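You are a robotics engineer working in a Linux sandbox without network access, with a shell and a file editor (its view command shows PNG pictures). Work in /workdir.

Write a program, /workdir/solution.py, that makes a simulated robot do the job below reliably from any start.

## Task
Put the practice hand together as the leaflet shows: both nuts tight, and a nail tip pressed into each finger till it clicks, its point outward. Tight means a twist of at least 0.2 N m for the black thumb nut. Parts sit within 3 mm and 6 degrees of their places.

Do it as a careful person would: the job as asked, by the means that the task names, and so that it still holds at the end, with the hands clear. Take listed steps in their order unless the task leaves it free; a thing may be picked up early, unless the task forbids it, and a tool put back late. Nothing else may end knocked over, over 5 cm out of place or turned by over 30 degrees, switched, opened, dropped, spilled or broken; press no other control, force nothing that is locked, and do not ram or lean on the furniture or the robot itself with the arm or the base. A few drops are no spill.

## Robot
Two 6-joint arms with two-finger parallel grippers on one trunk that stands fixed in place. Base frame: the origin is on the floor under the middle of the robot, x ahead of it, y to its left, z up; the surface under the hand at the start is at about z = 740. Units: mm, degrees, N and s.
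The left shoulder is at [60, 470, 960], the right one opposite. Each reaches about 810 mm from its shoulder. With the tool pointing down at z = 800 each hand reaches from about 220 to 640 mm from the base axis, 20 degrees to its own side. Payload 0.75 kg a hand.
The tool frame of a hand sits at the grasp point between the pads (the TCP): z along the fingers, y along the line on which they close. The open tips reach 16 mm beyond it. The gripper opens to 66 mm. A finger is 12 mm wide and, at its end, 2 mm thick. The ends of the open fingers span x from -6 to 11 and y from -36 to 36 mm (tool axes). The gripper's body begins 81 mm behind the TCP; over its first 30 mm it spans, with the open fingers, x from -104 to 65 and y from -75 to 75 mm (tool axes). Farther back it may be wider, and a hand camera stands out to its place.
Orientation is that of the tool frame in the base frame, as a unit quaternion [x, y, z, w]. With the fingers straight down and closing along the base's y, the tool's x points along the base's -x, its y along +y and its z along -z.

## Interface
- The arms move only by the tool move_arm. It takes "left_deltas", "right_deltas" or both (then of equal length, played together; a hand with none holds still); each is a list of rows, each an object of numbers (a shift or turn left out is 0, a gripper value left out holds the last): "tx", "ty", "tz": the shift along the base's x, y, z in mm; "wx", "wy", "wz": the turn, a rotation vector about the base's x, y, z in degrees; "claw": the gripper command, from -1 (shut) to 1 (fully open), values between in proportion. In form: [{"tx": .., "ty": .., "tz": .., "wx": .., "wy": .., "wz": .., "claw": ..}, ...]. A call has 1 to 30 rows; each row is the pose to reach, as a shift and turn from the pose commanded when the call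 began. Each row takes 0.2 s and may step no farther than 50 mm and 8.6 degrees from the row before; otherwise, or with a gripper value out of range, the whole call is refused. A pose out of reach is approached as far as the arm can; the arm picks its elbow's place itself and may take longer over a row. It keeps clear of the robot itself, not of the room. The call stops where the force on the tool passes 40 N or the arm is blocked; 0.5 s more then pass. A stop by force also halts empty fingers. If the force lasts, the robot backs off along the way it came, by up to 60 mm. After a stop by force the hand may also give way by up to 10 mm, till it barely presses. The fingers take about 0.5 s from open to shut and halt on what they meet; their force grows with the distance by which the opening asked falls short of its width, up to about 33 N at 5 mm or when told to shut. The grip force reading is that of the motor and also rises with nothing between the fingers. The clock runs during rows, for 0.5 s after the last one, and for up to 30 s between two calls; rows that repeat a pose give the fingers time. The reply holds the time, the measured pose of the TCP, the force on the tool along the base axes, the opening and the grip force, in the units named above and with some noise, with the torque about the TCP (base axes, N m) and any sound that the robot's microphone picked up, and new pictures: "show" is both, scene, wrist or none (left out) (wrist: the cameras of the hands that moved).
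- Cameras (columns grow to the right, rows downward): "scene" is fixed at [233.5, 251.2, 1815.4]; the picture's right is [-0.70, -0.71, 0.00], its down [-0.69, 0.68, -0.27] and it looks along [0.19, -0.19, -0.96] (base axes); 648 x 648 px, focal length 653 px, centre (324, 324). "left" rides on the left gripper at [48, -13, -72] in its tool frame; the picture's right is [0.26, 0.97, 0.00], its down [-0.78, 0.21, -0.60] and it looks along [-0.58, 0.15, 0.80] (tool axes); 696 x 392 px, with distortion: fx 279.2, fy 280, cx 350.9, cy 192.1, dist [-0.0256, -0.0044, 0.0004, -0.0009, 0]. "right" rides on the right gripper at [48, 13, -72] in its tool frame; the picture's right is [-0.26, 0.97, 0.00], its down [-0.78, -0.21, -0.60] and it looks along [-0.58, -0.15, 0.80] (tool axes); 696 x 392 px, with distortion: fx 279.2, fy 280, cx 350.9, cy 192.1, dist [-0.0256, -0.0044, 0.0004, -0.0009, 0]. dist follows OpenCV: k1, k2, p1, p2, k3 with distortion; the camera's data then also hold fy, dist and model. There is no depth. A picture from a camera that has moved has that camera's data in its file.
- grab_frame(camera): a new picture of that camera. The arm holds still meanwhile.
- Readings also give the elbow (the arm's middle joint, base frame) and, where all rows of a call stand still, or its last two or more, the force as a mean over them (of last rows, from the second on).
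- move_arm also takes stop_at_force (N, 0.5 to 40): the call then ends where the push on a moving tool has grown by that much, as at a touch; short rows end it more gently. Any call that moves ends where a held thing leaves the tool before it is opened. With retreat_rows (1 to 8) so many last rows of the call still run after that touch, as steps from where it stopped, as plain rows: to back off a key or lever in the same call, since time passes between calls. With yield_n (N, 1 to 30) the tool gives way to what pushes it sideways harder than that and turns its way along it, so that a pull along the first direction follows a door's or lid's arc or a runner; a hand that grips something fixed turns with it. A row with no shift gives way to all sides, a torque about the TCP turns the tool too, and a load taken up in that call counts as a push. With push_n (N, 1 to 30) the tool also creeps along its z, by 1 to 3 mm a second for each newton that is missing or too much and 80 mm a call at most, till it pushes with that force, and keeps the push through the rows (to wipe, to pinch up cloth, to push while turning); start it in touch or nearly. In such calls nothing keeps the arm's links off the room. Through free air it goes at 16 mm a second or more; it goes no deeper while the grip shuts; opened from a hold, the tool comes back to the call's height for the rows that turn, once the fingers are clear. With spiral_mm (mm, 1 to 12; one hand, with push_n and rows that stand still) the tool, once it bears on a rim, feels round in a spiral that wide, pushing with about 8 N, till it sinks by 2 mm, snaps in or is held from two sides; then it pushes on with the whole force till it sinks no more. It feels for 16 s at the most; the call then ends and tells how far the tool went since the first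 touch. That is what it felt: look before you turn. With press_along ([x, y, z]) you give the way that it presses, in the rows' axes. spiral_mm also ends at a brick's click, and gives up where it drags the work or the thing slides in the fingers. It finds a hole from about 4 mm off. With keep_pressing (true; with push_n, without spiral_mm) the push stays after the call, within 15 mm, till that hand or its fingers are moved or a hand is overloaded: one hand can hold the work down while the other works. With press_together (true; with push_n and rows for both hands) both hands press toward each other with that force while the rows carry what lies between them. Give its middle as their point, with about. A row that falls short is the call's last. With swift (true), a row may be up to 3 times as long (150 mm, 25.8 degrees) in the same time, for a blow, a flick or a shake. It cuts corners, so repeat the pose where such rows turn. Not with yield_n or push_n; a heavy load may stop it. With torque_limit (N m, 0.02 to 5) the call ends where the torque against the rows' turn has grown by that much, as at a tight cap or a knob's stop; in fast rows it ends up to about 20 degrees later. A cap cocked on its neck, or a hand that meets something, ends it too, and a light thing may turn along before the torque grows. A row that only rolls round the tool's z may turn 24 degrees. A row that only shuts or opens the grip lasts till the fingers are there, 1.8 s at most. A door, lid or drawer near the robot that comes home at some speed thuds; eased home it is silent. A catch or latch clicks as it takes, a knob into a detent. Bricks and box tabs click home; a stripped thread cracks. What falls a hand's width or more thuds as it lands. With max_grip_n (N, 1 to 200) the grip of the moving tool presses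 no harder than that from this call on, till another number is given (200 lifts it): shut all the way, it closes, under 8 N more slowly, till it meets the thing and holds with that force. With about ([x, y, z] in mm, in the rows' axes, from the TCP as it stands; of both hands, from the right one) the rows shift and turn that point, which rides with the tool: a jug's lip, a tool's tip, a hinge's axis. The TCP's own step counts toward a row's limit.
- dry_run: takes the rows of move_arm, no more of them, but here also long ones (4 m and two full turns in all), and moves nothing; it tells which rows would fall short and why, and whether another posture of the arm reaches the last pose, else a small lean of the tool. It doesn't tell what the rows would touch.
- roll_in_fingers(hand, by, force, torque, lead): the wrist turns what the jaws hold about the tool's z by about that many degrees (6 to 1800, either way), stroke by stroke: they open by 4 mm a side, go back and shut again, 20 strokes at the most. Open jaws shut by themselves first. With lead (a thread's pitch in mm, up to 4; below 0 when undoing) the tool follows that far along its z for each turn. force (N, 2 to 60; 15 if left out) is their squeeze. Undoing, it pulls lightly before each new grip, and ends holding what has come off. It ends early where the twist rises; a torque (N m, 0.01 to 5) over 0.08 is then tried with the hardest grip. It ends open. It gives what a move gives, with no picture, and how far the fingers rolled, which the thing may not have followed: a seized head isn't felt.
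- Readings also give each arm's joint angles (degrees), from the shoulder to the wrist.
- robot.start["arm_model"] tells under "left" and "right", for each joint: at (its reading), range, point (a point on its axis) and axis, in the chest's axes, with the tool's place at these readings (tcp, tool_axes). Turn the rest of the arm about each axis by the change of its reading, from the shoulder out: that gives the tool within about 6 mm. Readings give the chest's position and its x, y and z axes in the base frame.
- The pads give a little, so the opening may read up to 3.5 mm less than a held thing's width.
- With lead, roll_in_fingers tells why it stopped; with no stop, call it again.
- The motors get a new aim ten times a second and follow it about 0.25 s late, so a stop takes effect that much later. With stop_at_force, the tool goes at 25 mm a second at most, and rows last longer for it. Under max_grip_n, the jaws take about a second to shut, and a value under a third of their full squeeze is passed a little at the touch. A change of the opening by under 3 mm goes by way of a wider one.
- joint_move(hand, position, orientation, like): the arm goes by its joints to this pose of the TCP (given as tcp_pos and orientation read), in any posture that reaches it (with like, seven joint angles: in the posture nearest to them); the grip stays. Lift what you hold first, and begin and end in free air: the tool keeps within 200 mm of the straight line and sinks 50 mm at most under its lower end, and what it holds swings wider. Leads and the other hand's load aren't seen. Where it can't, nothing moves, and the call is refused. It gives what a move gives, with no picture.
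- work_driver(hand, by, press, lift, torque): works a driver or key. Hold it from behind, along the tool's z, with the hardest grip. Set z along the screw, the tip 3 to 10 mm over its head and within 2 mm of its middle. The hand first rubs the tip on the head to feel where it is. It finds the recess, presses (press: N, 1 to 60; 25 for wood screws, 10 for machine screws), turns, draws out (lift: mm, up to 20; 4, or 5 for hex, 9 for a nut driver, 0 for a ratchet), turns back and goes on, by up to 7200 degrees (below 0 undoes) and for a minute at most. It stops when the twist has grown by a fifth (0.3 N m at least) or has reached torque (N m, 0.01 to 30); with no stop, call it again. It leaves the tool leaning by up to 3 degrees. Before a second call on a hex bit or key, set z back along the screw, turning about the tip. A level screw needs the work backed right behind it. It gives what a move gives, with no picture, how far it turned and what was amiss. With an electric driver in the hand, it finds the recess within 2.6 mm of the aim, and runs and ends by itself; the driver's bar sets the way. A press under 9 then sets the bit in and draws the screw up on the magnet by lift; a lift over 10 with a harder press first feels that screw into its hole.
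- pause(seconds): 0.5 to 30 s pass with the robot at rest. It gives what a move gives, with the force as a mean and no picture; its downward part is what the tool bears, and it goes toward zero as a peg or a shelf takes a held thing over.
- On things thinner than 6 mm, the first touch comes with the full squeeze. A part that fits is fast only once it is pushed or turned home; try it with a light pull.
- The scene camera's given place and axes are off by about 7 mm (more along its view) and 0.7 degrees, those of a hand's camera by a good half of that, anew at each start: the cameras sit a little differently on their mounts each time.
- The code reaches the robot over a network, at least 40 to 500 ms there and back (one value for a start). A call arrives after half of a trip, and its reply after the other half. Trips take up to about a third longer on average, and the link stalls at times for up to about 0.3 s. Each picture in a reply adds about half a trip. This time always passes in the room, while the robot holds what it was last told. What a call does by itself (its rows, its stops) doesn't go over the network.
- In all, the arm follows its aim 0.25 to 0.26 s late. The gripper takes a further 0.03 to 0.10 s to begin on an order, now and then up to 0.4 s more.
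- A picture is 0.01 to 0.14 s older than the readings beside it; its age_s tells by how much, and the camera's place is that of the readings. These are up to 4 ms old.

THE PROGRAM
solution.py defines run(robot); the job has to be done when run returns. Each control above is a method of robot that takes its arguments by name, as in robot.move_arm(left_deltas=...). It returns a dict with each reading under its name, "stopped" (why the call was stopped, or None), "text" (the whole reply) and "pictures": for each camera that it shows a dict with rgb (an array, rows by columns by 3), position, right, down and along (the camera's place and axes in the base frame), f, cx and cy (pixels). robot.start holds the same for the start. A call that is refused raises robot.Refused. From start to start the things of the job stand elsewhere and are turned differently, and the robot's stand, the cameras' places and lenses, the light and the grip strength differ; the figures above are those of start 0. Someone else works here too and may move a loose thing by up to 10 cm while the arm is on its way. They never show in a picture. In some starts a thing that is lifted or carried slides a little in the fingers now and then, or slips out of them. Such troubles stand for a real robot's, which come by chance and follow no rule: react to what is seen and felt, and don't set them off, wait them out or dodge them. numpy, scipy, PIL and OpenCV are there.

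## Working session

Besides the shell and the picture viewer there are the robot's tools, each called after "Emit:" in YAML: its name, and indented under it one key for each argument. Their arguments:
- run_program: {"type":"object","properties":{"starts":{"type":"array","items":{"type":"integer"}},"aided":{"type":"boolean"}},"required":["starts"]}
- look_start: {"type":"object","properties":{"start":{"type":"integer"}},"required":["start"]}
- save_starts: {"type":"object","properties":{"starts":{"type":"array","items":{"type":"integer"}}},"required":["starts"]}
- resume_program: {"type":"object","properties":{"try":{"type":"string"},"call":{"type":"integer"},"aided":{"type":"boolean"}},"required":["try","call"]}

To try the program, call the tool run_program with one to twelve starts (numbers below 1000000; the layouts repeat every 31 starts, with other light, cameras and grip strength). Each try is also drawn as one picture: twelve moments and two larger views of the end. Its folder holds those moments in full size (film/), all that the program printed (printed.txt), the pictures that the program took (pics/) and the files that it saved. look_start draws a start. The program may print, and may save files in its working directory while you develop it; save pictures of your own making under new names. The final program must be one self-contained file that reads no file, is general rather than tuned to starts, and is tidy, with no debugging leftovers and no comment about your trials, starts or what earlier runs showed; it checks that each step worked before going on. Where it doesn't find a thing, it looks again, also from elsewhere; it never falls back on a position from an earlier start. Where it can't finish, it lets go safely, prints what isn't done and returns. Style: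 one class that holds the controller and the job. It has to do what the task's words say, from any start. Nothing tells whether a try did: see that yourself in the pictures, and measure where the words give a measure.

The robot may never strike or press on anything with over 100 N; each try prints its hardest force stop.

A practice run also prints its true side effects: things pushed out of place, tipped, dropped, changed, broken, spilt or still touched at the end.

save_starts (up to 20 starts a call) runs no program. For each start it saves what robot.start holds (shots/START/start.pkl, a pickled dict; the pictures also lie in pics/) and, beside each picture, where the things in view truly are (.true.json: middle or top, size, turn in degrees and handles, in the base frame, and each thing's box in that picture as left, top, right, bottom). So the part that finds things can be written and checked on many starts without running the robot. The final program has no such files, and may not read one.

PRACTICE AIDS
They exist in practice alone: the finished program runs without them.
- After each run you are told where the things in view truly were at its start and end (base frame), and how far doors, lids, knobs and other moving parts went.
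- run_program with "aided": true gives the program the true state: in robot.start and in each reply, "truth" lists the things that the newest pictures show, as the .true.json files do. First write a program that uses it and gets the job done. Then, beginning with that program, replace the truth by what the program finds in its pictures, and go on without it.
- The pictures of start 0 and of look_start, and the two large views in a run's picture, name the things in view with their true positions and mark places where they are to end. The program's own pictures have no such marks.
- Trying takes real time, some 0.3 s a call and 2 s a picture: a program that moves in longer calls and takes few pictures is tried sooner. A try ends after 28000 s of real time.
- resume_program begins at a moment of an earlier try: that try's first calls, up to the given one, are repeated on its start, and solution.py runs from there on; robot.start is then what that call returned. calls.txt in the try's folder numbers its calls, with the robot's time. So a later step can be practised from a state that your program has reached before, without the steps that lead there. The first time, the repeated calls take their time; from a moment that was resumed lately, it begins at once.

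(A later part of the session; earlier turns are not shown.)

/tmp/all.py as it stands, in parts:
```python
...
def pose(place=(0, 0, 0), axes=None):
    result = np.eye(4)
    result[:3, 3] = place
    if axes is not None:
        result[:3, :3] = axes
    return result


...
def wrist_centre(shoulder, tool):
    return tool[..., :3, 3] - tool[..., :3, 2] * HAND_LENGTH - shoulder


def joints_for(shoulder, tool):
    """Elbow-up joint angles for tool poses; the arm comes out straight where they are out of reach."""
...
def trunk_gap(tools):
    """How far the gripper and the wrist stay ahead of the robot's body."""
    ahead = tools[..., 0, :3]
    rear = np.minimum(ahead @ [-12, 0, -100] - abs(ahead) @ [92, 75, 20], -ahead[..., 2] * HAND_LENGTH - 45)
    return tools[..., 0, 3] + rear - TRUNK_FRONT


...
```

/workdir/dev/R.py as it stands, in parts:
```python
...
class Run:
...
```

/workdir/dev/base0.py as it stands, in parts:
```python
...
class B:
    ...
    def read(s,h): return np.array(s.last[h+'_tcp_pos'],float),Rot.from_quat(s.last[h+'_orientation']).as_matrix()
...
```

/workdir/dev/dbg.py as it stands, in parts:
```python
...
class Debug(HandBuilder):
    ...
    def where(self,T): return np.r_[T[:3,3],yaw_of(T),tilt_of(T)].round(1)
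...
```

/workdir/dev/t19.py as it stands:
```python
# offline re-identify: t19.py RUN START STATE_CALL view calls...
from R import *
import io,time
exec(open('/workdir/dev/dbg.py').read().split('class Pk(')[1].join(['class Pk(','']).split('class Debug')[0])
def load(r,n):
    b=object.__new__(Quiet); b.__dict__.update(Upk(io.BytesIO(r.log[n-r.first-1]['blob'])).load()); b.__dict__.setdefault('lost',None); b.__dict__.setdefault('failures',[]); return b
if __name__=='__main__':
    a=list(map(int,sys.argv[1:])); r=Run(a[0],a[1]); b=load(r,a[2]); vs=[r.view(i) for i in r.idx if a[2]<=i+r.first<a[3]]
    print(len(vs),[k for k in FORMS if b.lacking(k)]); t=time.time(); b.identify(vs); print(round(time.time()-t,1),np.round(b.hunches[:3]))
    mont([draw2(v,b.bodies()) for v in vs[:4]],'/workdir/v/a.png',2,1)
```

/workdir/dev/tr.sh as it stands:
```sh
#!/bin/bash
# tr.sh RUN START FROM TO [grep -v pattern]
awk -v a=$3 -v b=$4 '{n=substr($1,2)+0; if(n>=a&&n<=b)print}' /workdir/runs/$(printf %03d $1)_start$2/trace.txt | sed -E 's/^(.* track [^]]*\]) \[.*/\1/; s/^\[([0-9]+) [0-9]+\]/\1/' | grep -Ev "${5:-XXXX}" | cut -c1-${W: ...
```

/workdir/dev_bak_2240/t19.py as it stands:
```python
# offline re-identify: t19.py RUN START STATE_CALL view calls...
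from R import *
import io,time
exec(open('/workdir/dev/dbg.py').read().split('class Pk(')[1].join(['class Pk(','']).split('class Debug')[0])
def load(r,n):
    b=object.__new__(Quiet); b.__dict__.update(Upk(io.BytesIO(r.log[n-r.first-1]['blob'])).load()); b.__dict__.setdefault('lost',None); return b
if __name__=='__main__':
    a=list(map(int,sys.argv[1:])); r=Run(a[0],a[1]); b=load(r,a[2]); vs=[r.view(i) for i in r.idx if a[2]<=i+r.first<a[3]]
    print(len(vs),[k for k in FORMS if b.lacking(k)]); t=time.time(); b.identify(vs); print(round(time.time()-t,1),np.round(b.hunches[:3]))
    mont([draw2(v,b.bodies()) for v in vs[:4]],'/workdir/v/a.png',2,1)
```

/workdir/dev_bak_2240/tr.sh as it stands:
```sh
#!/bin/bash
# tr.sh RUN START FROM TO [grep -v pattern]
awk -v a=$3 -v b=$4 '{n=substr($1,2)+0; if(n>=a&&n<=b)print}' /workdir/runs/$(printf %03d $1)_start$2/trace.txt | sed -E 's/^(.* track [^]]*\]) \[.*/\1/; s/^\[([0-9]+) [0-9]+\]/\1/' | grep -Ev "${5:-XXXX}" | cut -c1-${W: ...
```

View /workdir/v/a.png

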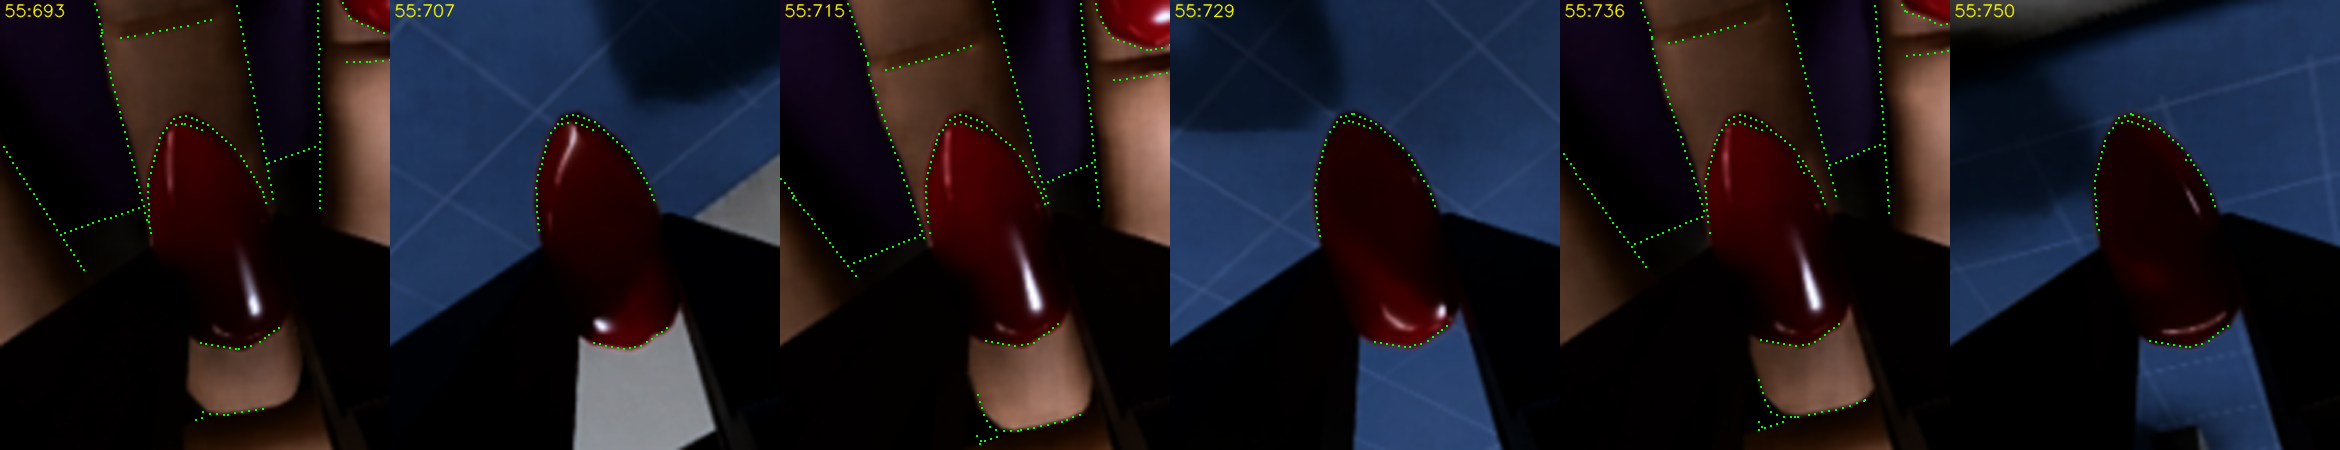

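```bash
cd /workdir/dev; sed -n '/^def outline/,$p' p2_vision.py | head -150; grep -n "^def " p2_vision.py | tr '\n' ' '
```

```text
def outline(view, form, frame, others, count=260):
    """Points on the edges of a body that ought to show in the picture, or None."""
    eye = carry(inverse(frame), view.pose[:3, 3])
    facing = np.einsum('ijk,ik->ij', form.faces, unit(eye - form.ends[:, 0]))
    rim = (facing[:, 0] > 0) != (facing[:, 1] > 0)
    sharp = np.einsum('ij,ij->i', form.faces[:, 0], form.faces[:, 1]) < 0.3
    crease = sharp & (facing.min(axis=1) > 0) & (form.faces[:, :, 2].max(axis=1) > 0.9)
    crease &= ~np.isin(form.tints[form.owner], (HOLE, JAW, STEEL))
    corners, depth = project(view, carry(frame, form.ends))
    size = np.array(view.rgb.shape[1::-1])
    framed = ((corners > -30) & (corners < size + 30)).all(axis=(1, 2)) & (depth.min(axis=1) > 20)
    chosen = np.nonzero((rim | crease) & framed)[0]
    if not len(chosen):
        return None
    length = norm(corners[chosen, 1] - corners[chosen, 0], axis=1) + 1e-9
    total = np.cumsum(length)
    marks = np.arange(0.5, total[-1], max(2.0, total[-1] / count))
    if not len(marks):
        return None
    slot = np.searchsorted(total, marks)
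    edge, part = chosen[slot], ((total[slot] - marks) / length[slot])[:, None]
    points = form.ends[edge, 0] * part + form.ends[edge, 1] * (1 - part)
    pixels, depth = project(view, carry(frame, points))
    normal = unit(corners[edge, 1] - corners[edge, 0]) @ [[0, 1], [-1, 0]]
    faces = form.faces[edge]
    top = faces[np.arange(len(edge)), faces[:, :, 2].argmax(axis=1)]
    outward = faces.sum(axis=1) - crease[edge, None] * 2 * top
    beyond = project(view, carry(frame, points + 0.1 * outward))[0] - pixels
    normal *= np.where((beyond * normal).sum(axis=1) < 0, -1, 1)[:, None]
    found = cast(view, np.vstack([pixels - 0.4 * normal, pixels + 1.5 * normal]), [(form, frame)] + others)
    (_, far), (body, next_body), (piece, next_piece), (tint, next_tint) = (np.split(a, 2) for a in found)
    same_piece = (next_body == 0) & (next_piece == piece)
    keep = (body == 0) & (piece == form.owner[edge]) & (crease[edge] == same_piece)
    keep &= same_piece | (far > depth - 4)
    keep &= same_piece | (tint != next_tint) | (far > depth + 6)
    keep &= sample(view.clear, pixels) > 0.99
    if keep.sum() < 6:
        return None
    # An upright white face takes on the colour of what it stands on.
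    upright = faces[np.arange(len(edge)), facing[edge].argmax(axis=1)] @ frame[2, :3] < 0.5
    next_tint[upright & (tint == WHITE) & (next_tint == BLUE)] = WHITE
    return Record(points=points[keep], pixels=pixels[keep], normal=normal[keep], piece=piece[keep],
                  tint=tint[keep], colour=CONTRAST[tint, next_tint][keep], plain=PLAINNESS[tint, next_tint][keep])


def peaks(response, steps, floor):
    """Places and heights of the three best maxima of each row."""
    left, middle, right = response[:, :-2], response[:, 1:-1], response[:, 2:]
    height = np.where((middle > left) & (middle >= right) & (middle > floor), middle, 0)
    place = steps[1:-1] + 0.5 * (right - left) / np.maximum(2 * middle - left - right, 1e-6) * (steps[1] - steps[0])
    best = np.argsort(-height, axis=1)[:, :3]
    height, place = np.take_along_axis(height, best, 1), np.take_along_axis(place, best, 1)
    return np.where(height > 0, place, 1e3), height


def cross_sections(view, marks, span, sides):
    """Steps across each mark, the colours met there and whether the picture is clear there."""
    steps = np.arange(-span - 1.5, span + 1.6, 0.5)
    across = marks.pixels[:, None] + steps[:, None] * marks.normal[:, None]
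    along = (marks.normal @ [[0, 1], [-1, 0]])[:, None]
    colours = sum(sample(view.rgb, across + side * along) for side in sides) / len(sides)
    return steps, colours, sample(view.clear, across) > 0.99


def find_edges(view, marks, span):
    """Looks across each mark for the colour step that belongs there."""
    steps, colours, clear = cross_sections(view, marks, span, (-1, 0, 1))
    profile = np.einsum('ijk,ik->ij', colours, marks.colour)
    drop = profile[:, :-4] + profile[:, 1:-3] - profile[:, 3:-1] - profile[:, 4:]
    drop = np.where(marks.plain[:, None] < 1, abs(drop), drop) * clear[:, 2:-2]
    marks.offset, height = peaks(drop, steps[2:-2], 7.0)
    marks.trust = np.minimum(height / 20, 1) * (height / np.maximum(height[:, :1], 1e-6)) ** 1.5
    marks.trust *= np.where(marks.plain < 1, 0.6, 1)[:, None]
    return marks


def equations(view, marks, frame, about, width):
    """Normal equations for the twist about a point that puts a body's marks on the edges found."""
    rows = np.arange(len(marks.points))
    points = carry(frame, marks.points)
    pixels, depth = project(view, points)
    miss = marks.offset - ((pixels - marks.pixels) * marks.normal).sum(axis=1)[:, None]
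    weight = marks.trust / (1 + (miss / width) ** 2) ** 2
    best = weight.argmax(axis=1)
    marks.miss = miss[rows, best]
    plane = (pixels - view.centre) / view.focal
    pull = np.c_[marks.normal, -(marks.normal * plane).sum(axis=1)] @ view.pose[:3, :3].T
    pull *= (view.focal / np.maximum(depth, 20))[:, None]
    slopes = np.c_[pull, np.cross(points - about, pull) * RAD]
    weighted = slopes.T * weight[rows, best] * min(1, 120 / len(rows)) / max(1, width) ** 2
    return weighted @ slopes, weighted @ marks.miss


def fit(views, form, prior, spread, others=(), spans=(10, 4, 2.5)):
    """Fits a body to pictures. `spread` is the covariance of the prior pose's twist."""
    frame, stiffness = prior, np.linalg.inv(spread)
    for span in spans:
        seen = [(view, outline(view, form, frame, list(others))) for view in views]
        seen = [(view, find_edges(view, marks, span)) for view, marks in seen if marks]
        if not seen:
            return Record(pose=prior, spread=spread, score=0.0, count=0)
        for width in span * np.array([0.9, 0.6, 0.45, 0.35]):
            terms = [equations(view, marks, frame, frame[:3, 3], width) for view, marks in seen]
            certainty, pull = map(sum, zip(*terms))
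            frame = twisted(frame, np.linalg.solve(certainty + stiffness,
                                                   pull + stiffness @ twist_between(frame, prior)))
    miss, tint, plain = (np.concatenate([getattr(marks, name) for _, marks in seen])
                         for name in ('miss', 'tint', 'plain'))
    # Edges between two dark faces count only in a light that shows them.
    score = max(np.average(1 / (1 + (miss / 1.2) ** 4), weights=weights / np.sqrt(np.bincount(tint)[tint]))
                for weights in (plain, np.maximum(plain, 0.4)))
    return Record(pose=frame, spread=np.linalg.inv(certainty + stiffness), count=len(miss), score=score)


def loose(*sigmas):
    return np.diag(np.square(sigmas, dtype=float))


def lens_maps(picture):
    """Where each pixel of the undistorted picture lies in the raw one."""
    height, width = picture['rgb'].shape[:2]
    focal, cx, cy = picture['f'], picture['cx'], picture['cy']
    raw = np.array([[focal, 0, cx], [0, picture.get('fy', focal), cy], [0, 0, 1]])
    ideal = np.array([[focal, 0, cx], [0, focal, cy], [0, 0, 1]])
    bend = np.array(picture.get('dist', np.zeros(5)), float)
    return cv2.initUndistortRectifyMap(raw, bend, None, ideal, (width, height), cv2.CV_32FC1)


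def camera_pose(picture):
    left, _, right = np.linalg.svd(np.array([picture['right'], picture['down'], picture['along']], float).T)
    return pose(picture['position'], left @ right)


def white_balance(rgb):
    """Channel gains that make the table and the other greyish things grey."""
    colours = cv2.blur(rgb.astype(np.float32), (5, 5))[::4, ::4].reshape(-1, 3) + 1
    colours = colours[(colours[:, 1] > 90) & (colours.max(axis=1) < 235)]
    cast_of = np.log(colours / colours[:, 1:2])
    middle = np.array([0.05, 0, -0.1])
    for radius in (0.2, 0.1, 0.06):
        near = norm(cast_of - middle, axis=1) < radius
        if near.any():
            middle = np.median(cast_of[near], axis=0)
    return np.exp(-middle).astype(np.float32)


def make_view(picture, maps, gains):
    raw = picture['rgb'].astype(np.float32)
    rgb = raw * (1 + (gains - 1) * np.minimum((255 - raw.min(axis=2, keepdims=True)) / 20, 1))
    red, green, blue = np.moveaxis(rgb, 2, 0)
8:def contrast_table(): 23:def shape(*pieces): 48:def project(view, points): 55:def rays(view, pixels): 61:def on_level(view, pixels, height): 67:def sample(image, pixels): 73:def cast(view, pixels, bodies): 98:def outline(view, form, frame, others, count=260): 143:def peaks(response, steps, floor): 153:def cross_sections(view, marks, span, sides): 162:def find_edges(view, marks, span): 174:def equations(view, marks, frame, about, width): 191:def fit(views, form, prior, spread, others=(), spans=(10, 4, 2.5)): 212:def loose(*sigmas): 216:def lens_maps(picture): 226:def camera_pose(picture): 231:def white_balance(rgb): 244:def make_view(picture, maps, gains): 
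```

```bash
cd /workdir/dev; W=200 bash tr.sh 29 56 255 277 'approach|track' | head -14; W=150 bash tr.sh 29 50 885 925 'approach' | head -32
```

```text
256 in [-0.7 0.51 37.75] [0.16 0.34 0.19] [-0.4 -0.2 0.6] 42.2
257 seated [-0.56 0.21 0.29]
262 final 0.87 [0.14 -0.88 -0.03 0.27 0.27 0.15]
262 MOVE thumb 5.1 right [4.75 -0.46 8.51] [125. -19. -42.] [563.4 0.7 759. 29.3 100.3] relay
266 TROUBLE stopped in row 14 (right hand): the arm was blocked; the commanded pose is now the measured one
269 MOVE thumb 6.0 right [4.75 -0.46 8.51] [125. -19. -42.] [537.2 -99. 759. 59.3 100.3] relay
271 TROUBLE stopped in row 20 (right hand): the arm was blocked; the commanded pose is now the measured one
274 MOVE thumb 6.8 right [4.75 -0.46 8.51] [125. -19. -42.] [536.9 -124. 759. 59.3 100.3] relay
276 TROUBLE stopped in row 21 (right hand): the force on the tool passed its limit at 40 N (the readings are from after the stop); the commanded pose is now the measured one
885 track nail 0.79 53 [0.02 0.47 0.35 -1.68 0.3 0.75]
885 track rest 0.99 57 [-0.57 0.05 0.21 -0.01 0.08 -0.09]
885 track short finger 0.76 156 [0.37 0.19 0.17 -0.02 -0.31 0.16]
891 enter [0.52 0.69 7.05] [-6.1 -2.6 1.8]
892 press 3 [0. 0. 0.] -> [-0.08 -0.23 4.93] [3.7 1.6 3.6] 12.6
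893 press 7 [-0.08 -0.23 4.93] -> [0.09 -0.12 4.26] [-3.4 -3.3 6.9] 12.6
894 press 12 [0.09 -0.12 4.26] -> [0.45 0.16 4.] [5.6 3.3 11.] 12.6
895 press 16 [0.45 0.16 4.] -> [-0.35 0.76 1.78] [-2.9 -1.7 9.6] 12.6
896 press 20 [-0.35 0.76 1.78] -> [-0.42 0.61 0.79] [0.5 2. 13.3] 12.6
897 press 24 [-0.42 0.61 0.79] -> [-0.44 0.65 0.41] [5.7 4.2 16.5] 12.8
898 TEXT heard: snap
899 TEXT heard: pop
900 track nail 0.95 55 [-0.1 0.13 0.44 2.96 0.17 -0.41]
902 level 4 [0.22 -1.04 -0.21 0.1 0.18 -0.26] 12.8
903 level 7 [0.32 -0.94 -0.3 0.15 0.18 -0.31] 12.8
904 level 9 [0.4 -0.84 -0.4 0.21 0.31 -0.51] 12.8
907 track nail 0.94 54 [0.01 0.21 0.34 1.16 0.24 0.6]
907 track rest 0.1 55 [-0.12 -0.03 0.02 0. -0. 0.03]
907 track short finger 0.12 151 [-0.55 -0.22 -0.13 0.01 -0.03 -0.28]
909 track nail 0.78 54 [-0.05 -0.05 -0.08 0. -0.03 -0.02]
909 track rest 0.47 100 [1.86 -3.52 0. -0.01 0. -2.51]
909 track short finger 0.37 35 [0.14 -0.04 -0.02 0.01 -0.01 -0.01]
911 track nail 0.76 56 [0.07 0.11 0.07 0.36 0.22 0.06]
911 track rest 0.25 38 [5.01 0.62 0.02 -0. 0.01 1.85]
911 track short finger 0.15 89 [-0.18 0.31 0.05 -0.01 0. -0.01]
911 TROUBLE the rest is not where it was
913 track nail 0.96 56 [-0.08 0.03 0.15 1.02 -0.03 0.38]
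919 track nail 0.43 81 [0.19 2.35 0.08 -0.05 0.04 -2.43]
919 TROUBLE the nail does not lie as it was put down
```

```bash
cd /workdir/dev; python3 - <<'EOF'
from t19 import *
np.set_printoptions(precision=1,suppress=True,linewidth=200)
r=Run(29,56)
for c in (266,271,276,281,286):
    e=r.log[c-1]['reply']; b=load(r,c); a=b.arms[1]; mv=b.move
    print(c,e['right_tcp_pos'],e['right_joint angles'],e['right_force'],e['right_elbow'],'wrist',wrist_centre(0,a.read),'axes',a.read[:3,0],a.read[:3,2],trunk_gap(a.read).round())
P=mv.thing.pose@mv.grip; print(P[:3,3],joints_for(a.shoulder,P),trunk_gap(P),b.where(mv.thing.pose)); print(r.log[280]['reply']['stopped'])
EOF
sed -n '/^def colour_maps/,/^def find_mat/p' p4_find.py
```

```text
266 [345.0, -609.4, 890.1] [-7.0, -6.7, 0.0, 143.7, -62.6, 35.7, 62.2] [-6.3, 5.4, 1.7] [84.0, -473.0, 1265.1] wrist [ 286.4 -497.9 1045.1] axes [-0.9  0.2 -0.5] [ 0.3 -0.6 -0.8] 71.0
271 [347.2, -607.8, 925.5] [-6.8, -12.6, 0.0, 140.7, -53.1, 39.9, 51.6] [-3.6, 5.8, 2.5] [51.9, -469.0, 1265.8] wrist [ 286.4 -497.4 1080.4] axes [-0.9  0.2 -0.5] [ 0.3 -0.6 -0.8] 71.0
276 [351.4, -607.6, 950.0] [-7.1, -15.9, 0.0, 138.3, -48.6, 42.0, 44.3] [-6.6, 7.9, 2.7] [35.2, -467.0, 1264.9] wrist [ 286.3 -498.6 1104.2] axes [-0.9  0.2 -0.5] [ 0.3 -0.5 -0.8] 74.0
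281 [352.7, -606.9, 965.4] [-7.0, -17.6, 0.0, 136.5, -46.0, 44.3, 41.0] [-3.4, 3.0, -0.8] [25.9, -466.1, 1263.9] wrist [ 286.7 -498.  1119.2] axes [-0.9  0.2 -0.5] [ 0.3 -0.5 -0.8] 75.0
286 [354.4, -607.3, 976.4] [-7.0, -18.8, 0.0, 135.4, -45.1, 45.2, 38.6] [-2.1, 2.3, -1.3] [20.0, -465.2, 1263.1] wrist [ 286.  -497.7 1128.7] axes [-0.9  0.2 -0.5] [ 0.3 -0.5 -0.8] 76.0
[ 296.7 -374.1  762.4] [ -9.4  24.3 148.6  83.1  42.2 140.7] 17.640835350849812 [ 305.1 -367.3  757.6  117.5  160.3]
stopped in row 20 (right hand): the arm was blocked (hand on something outside); the commanded pose is now the measured one
def colour_maps(views, slabs, height):
    """The table from above, as a map for each tint: 1 where it shows, -1 where it doesn't, 0 unseen."""
    mat = slabs[0][0]
    cells = np.stack(np.meshgrid(*map(np.arange, MAP_SHAPE[::-1])), axis=-1) * CELL + MAP_CORNER
    points = carry(mat, np.dstack([cells, np.zeros(MAP_SHAPE)]))
    points[..., 2] = cv2.blur(ground_under(slabs, points), (15, 15)) + height
    maps, total = {}, np.full(MAP_SHAPE, 1e-12, np.float32)
    for view in views:
        pixels, depth = project(view, points)
        sight = points - view.pose[:3, 3]
        floor = cells[..., 0] - sight @ mat[:3, 0] * height / sight[..., 2] < TABLE_FRONT
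        seen = (sample(view.clear, pixels) > 0.99) & (depth > 30)
        weight = (seen * (-sight[..., 2] / norm(sight, axis=2)) ** 16 * (200 / sight[..., 2]) ** 4).astype(np.float32)
        rgb = sample(view.rgb, pixels)
        classes = colour_classes(rgb)
        classes[SKIN] *= ~floor
        light = rgb.max(axis=2) + 5
        for tint, brushes, limit in ((HOLE, STROKES, 0.25), (BLACK, [np.ones((27, 27))], 0.3)):
            around = np.min([cv2.morphologyEx(light, cv2.MORPH_CLOSE, np.uint8(brush)) for brush in brushes], axis=0)
            classes[tint] = np.clip((1 - light / around - limit) / 0.2, 0, 1)
        classes[BLACK] *= 1 - classes[BLUE] - classes[PURPLE] - classes[RED]
        classes[WHITE] *= 1 - classes[BLACK]
        for tint, share in classes.items():
            maps[tint] = maps.get(tint, 0) + weight * (2 * share - 1)
        total += weight
    return {tint: (votes / total).astype(np.float32) for tint, votes in maps.items()}


def vacancy(mat, outlines):
    """A map of the table that is 0 within the outlines of sets of points, and 1 elsewhere."""
    vacant = np.ones(MAP_SHAPE, np.uint8)
    for points in outlines:
        corners = (carry(inverse(mat), points)[:, :2] - MAP_CORNER) / CELL
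        cv2.fillConvexPoly(vacant, cv2.convexHull(corners.round().astype(np.int32)), 0)
    return vacant


def stencils(form, axes, cell):
    """Weights over a body seen from above, for each tint. They sum to one on a perfect match."""
    half = int((norm(form.points @ axes[:2].T, axis=1).max() + 9) / cell)
    canvas = np.zeros((2 * half + 1, 2 * half + 1), np.uint8)
    for tint, points in sorted(form.pieces, key=lambda piece: (piece[1] @ axes[2]).max()):
        corners = ((points @ axes[:2].T / cell + half) * 16).round().astype(np.int32)
        cv2.fillConvexPoly(canvas, cv2.convexHull(corners), int(tint), shift=4)
    masks = {tint: canvas == tint for tint in set(form.tints) - {STEEL}}
    weights = {tint: mask / np.sqrt(mask.sum()) for tint, mask in masks.items() if mask.any()}
    ring = (cv2.dilate(canvas, np.ones((7, 7), np.uint8)) > 0) & (canvas == 0)
    if form is FORMS['riser'] and axes[2, 2] > 0.9:
        weights[HOLE] *= 2.5
    else:
        weights[form.tints[0]] -= ring / np.sqrt(ring.sum())
    total = sum(abs(weight).sum() for weight in weights.values())
    return {tint: (weight / total).astype(np.float32) for tint, weight in weights.items()}


def likely_places(maps, vacant, mat, kind, side, count):
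    """The poses on the table at which a kind of thing, turned onto one side, matches the colour maps best."""
    form = FORMS[kind]
    coarse = 1 + int(form.radius / 65)
    maps = {tint: np.ascontiguousarray(cv2.blur(maps[tint], (coarse | 1,) * 2)[::coarse, ::coarse])
            for tint in set(form.tints) - {STEEL}}
    best, heading = 0, 0
    for yaw in range(0, 360, 360 if kind in ROUND and side[2, 2] > 0.9 else 6 if form.radius > 25 else 15):
        score = sum(cv2.filter2D(maps[tint], -1, weights, borderType=cv2.BORDER_CONSTANT)
                    for tint, weights in stencils(form, rz(yaw) @ side, CELL * coarse).items())
        best, heading = np.maximum(best, score), np.where(score > best, yaw, heading)
    places, best = [], best * vacant[::coarse, ::coarse]
    while len(places) < count and best.max() > 0.24:
        row, column = np.unravel_index(best.argmax(), best.shape)
        spot = np.array([column, row]) * CELL * coarse + MAP_CORNER
        places.append(mat @ pose([*spot, 0], rz(heading[row, column]) @ side))
        cv2.circle(best, (int(column), int(row)), 13, 0, -1)
    return places


def lying_poses(form, slabs, frame):
    """The ways in which a body may lie here, flat or tipped over a slab's edge, each with its spread."""
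    points = carry(frame, form.points)
    grounds = np.unique(ground_under(slabs, points))
    rocking = 0.3 if tilt_of(frame) < 5 else 8
    ways = [(shifted(frame, UP * (ground - points[:, 2].min())), loose(6, 6, 0.5, rocking, rocking, 6))
            for ground in grounds[[0, -1]]]
    if grounds[-1] > MAT_TOP + 2 * PLATE_TOP:
        return [(shifted(frame, UP * (ground - points[:, 2].min() - 2)), loose(6, 6, 4, 10, 10, 6))
                for ground in np.unique(grounds // 4 * 4 + 2)]
    if len(grounds) == 1:
        return ways[:1]
    top, size = next(slab for slab in slabs if slab[0][2, 3] == grounds[-1])
    middle, drop = carry(frame, form.middle), np.ptp(grounds)
    local = carry(inverse(top), middle)[:2]
    axis = np.argmax(abs(local) - size / 2)
    outward = top[:3, axis] * np.sign(local[axis])
    overhang = abs(local[axis]) - size[axis] / 2
    extent = ((points - middle) @ outward).max()
    ways = [way for way, possible in zip(ways, (overhang > extent - 6, overhang < 0.2 * extent + 4)) if possible]
    for lying in {max(extent + overhang + change, 1.5 * drop) for change in ((-6, 0) if extent < 25 else (0,))}:
        if lying > 0.6 * extent:
            axes = turn(np.cross(UP, outward) * np.arcsin(drop / lying) / RAD)
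            tipped = pose(middle, axes) @ shifted(frame, -middle)
            lowest = carry(tipped, form.points)[:, 2].min()
            ways.append((shifted(tipped, UP * (grounds[0] - lowest)), loose(6, 6, 1.2, 6, 6, 6)))
    return ways


def best_views(views, form, frame, count):
    """The pictures that show a body best."""
    def worth(view):
        pixels, depth = project(view, carry(frame, form.points))
        shown = ((sample(view.clear, pixels) > 0.99) & (depth > 20)).mean()
        sight = view.pose[:3, 3] - frame[:3, 3]
        return shown ** 2 * sight[2] / norm(sight) ** 2

    return [view for view in sorted(views, key=worth, reverse=True)[:count] if worth(view) > 0]


def gap(first, second, enough=25.0):
    """About how far apart two (shape, pose) bodies are; below zero if they overlap."""
    apart = norm(carry(first[1], first[0].middle) - carry(second[1], second[0].middle))
    if apart > first[0].radius + second[0].radius + enough:
        return enough
    least = enough
    for (form, frame), (other, other_frame) in ((first, second), (second, first)):
        points = carry(inverse(other_frame) @ frame, form.samples)
        points = points[(abs(points - other.middle) < other.half + least).all(axis=1)]
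        if len(points):
            heights = points @ other.planes[:, :3].T + other.planes[:, 3]
            least = min(least, np.maximum.reduceat(heights, other.starts, axis=1).min())
    return least
```

View /workdir/runs/029_start56/film.png

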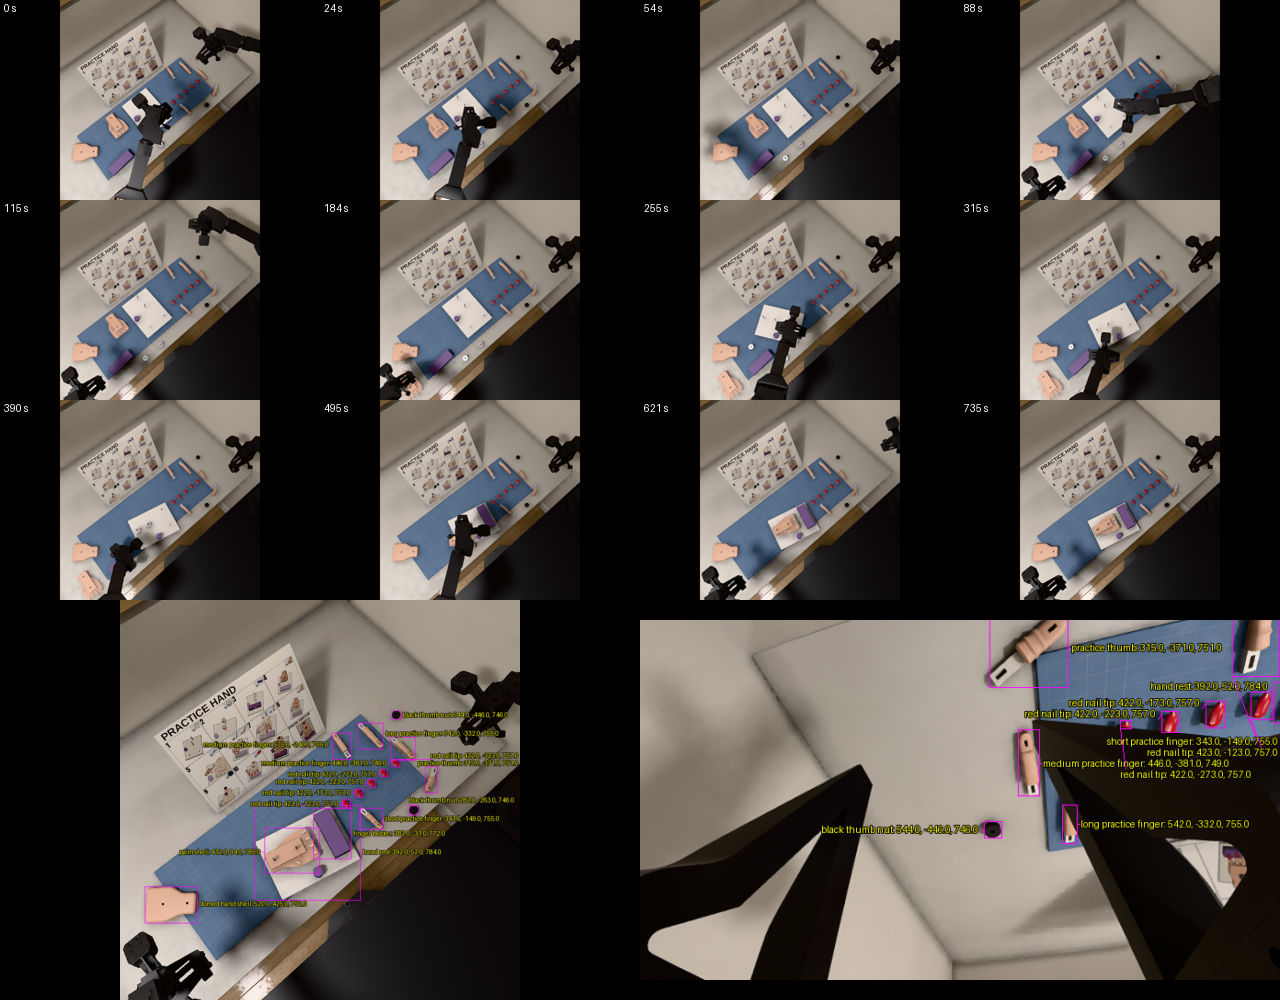

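```bash
cd /workdir/dev; grep -h "found thumb" ../runs/029_start56/trace.txt ../runs/028_start25/trace.txt; cat t32.py; sed -n '/^def shape/,/^def project/p' p2_vision.py; head -22 p0_geom.py; sed -n '/^def ground_under/,/^def colour_maps/p' p4_find.py | head -50
```

```text
[56 119] found thumb 0.8 [305.1 -367.3 757.6 117.5 160.3]
[57 126] found thumb 0.88 [331.3 -373.6 742.5 117.2 23.]
# offline identify benchmark vs truth: t32.py RUNS...
from R import *
import re,time
from multiprocessing import Pool
NM={'riser':'riser','bolster':'bolster','palm':'palm','practice thumb':'thumb','medium':'medium finger','long':'long finger','short':'short finger','domed':'dome','nut':'nut','nail tip':'nail','hand rest':'rest'}
def truth(st):
    out=[]
    for f in glob.glob(f'/workdir/shots/{int(st)%31}/pics/*.true.json'):
        d=json.load(open(f)); d=d['things'] if isinstance(d,dict) else d
        for t in d:
            k=[v for n,v in NM.items() if n in t['name']]
            if k: out.append((k[0],np.array(t['centre'])))
    return out
def one(a):
    n,st=a; r=Run(n,st); b=r.builder(); last=max(i for i in r.idx if not all(abs(e).sum()>0 for e in r.log[i]['before']['errors'])); vs=[r.view(i) for i in r.idx if i<=last]
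    b.say=lambda *a:0; t=time.time(); b.identify(vs); T=truth(st)
    s=''
    for t in b.things:
        d=min([norm((carry(t.pose,t.form.middle)-p)[:2]) for k,p in T if k==t.kind] or [99])
        if t.kind in ROUND or t.score<.8: s+=f" {t.kind[:3]}{t.score*100:.0f}"+(f"/{tilt_of(t.pose):.0f}" if tilt_of(t.pose)>3 else '')+(f'?{t.pose[:2,3].round()}' if d>30 else '')
    return f'{n}:{st}'+s+' '+' '.join(k.upper() for k in FORMS if b.lacking(k))
if __name__=='__main__':
    A=[tuple(n.split(':')) for n in sys.argv[1:] if ':' in n]+[(n,re.search(r'start(\d+)',d).group(1)) for n in sys.argv[1:] if ':' not in n for d in sorted(glob.glob(f'/workdir/runs/{int(n):03d}_start*/trace.txt'))]
    with Pool(2,maxtasksperchild=2) as p:
        for s in p.imap(one,A): print(s)
def shape(*pieces):
    """A rigid body made of convex pieces, each given as (tint, corner points)."""
    planes, starts, ends, faces, owner = [], [], [], [], []
    for index, (_, points) in enumerate(pieces):
        hull = ConvexHull(points)
        starts.append(sum(map(len, planes)))
        planes.append(np.unique(hull.equations.round(4), axis=0))
        face, slot = np.nonzero(hull.neighbors > np.arange(len(hull.neighbors))[:, None])
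        pair = np.stack([hull.equations[face, :3], hull.equations[hull.neighbors[face, slot], :3]], axis=1)
        corners = np.stack([hull.simplices[face, (slot + 1) % 3], hull.simplices[face, (slot + 2) % 3]], axis=1)
        for (a, b), normals in zip(hull.points[corners], pair):
            if normals[0] @ normals[1] < 0.99999:
                cuts = np.linspace(a, b, int(norm(b - a) / 12) + 2)
                ends += zip(cuts[:-1], cuts[1:])
                faces += [normals] * (len(cuts) - 1)
                owner += [index] * (len(cuts) - 1)
    points = np.vstack([points for _, points in pieces])
    middle = (points.min(axis=0) + points.max(axis=0)) / 2
    return Record(pieces=pieces, planes=np.vstack(planes).astype(np.float32), starts=np.array(starts),
                  ends=np.array(ends), faces=np.array(faces), owner=np.array(owner),
                  tints=np.array([tint for tint, _ in pieces]), points=points,
                  samples=np.unique(np.vstack(ends + [corners.mean(axis=0) for _, corners in pieces]).round(), axis=0),
                  middle=middle, half=np.ptp(points, axis=0) / 2, radius=norm(points - middle, axis=1).max())


def project(view, points):
"""Assembles the practice hand with two arms, guided by the hand cameras.

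Units are mm, degrees, N and s. A pose is a 4 x 4 matrix. A twist is a shift
followed by a rotation vector, both in base axes and about the pose's origin.
"""
from contextlib import suppress
from functools import lru_cache
from types import SimpleNamespace as Record

import cv2
import numpy as np
from scipy.spatial import ConvexHull
from scipy.spatial.transform import Rotation

cv2.setNumThreads(1)

# ---------------------------------------------------------------- poses

RAD = np.pi / 180
UP = np.array([0.0, 0.0, 1.0])
DOWN = np.diag([-1.0, 1.0, -1.0])
norm = np.linalg.norm
def ground_under(slabs, points):
    """Height under each point of the table or of the (pose of the top, size) slabs that lie on it."""
    heights = np.full(points.shape[:-1], TABLE_TOP)
    for top, size in slabs:
        heights[(abs(carry(inverse(top), points)[..., :2]) < size / 2).all(axis=-1)] = top[2, 3]
    return heights


def colour_maps(views, slabs, height):
```

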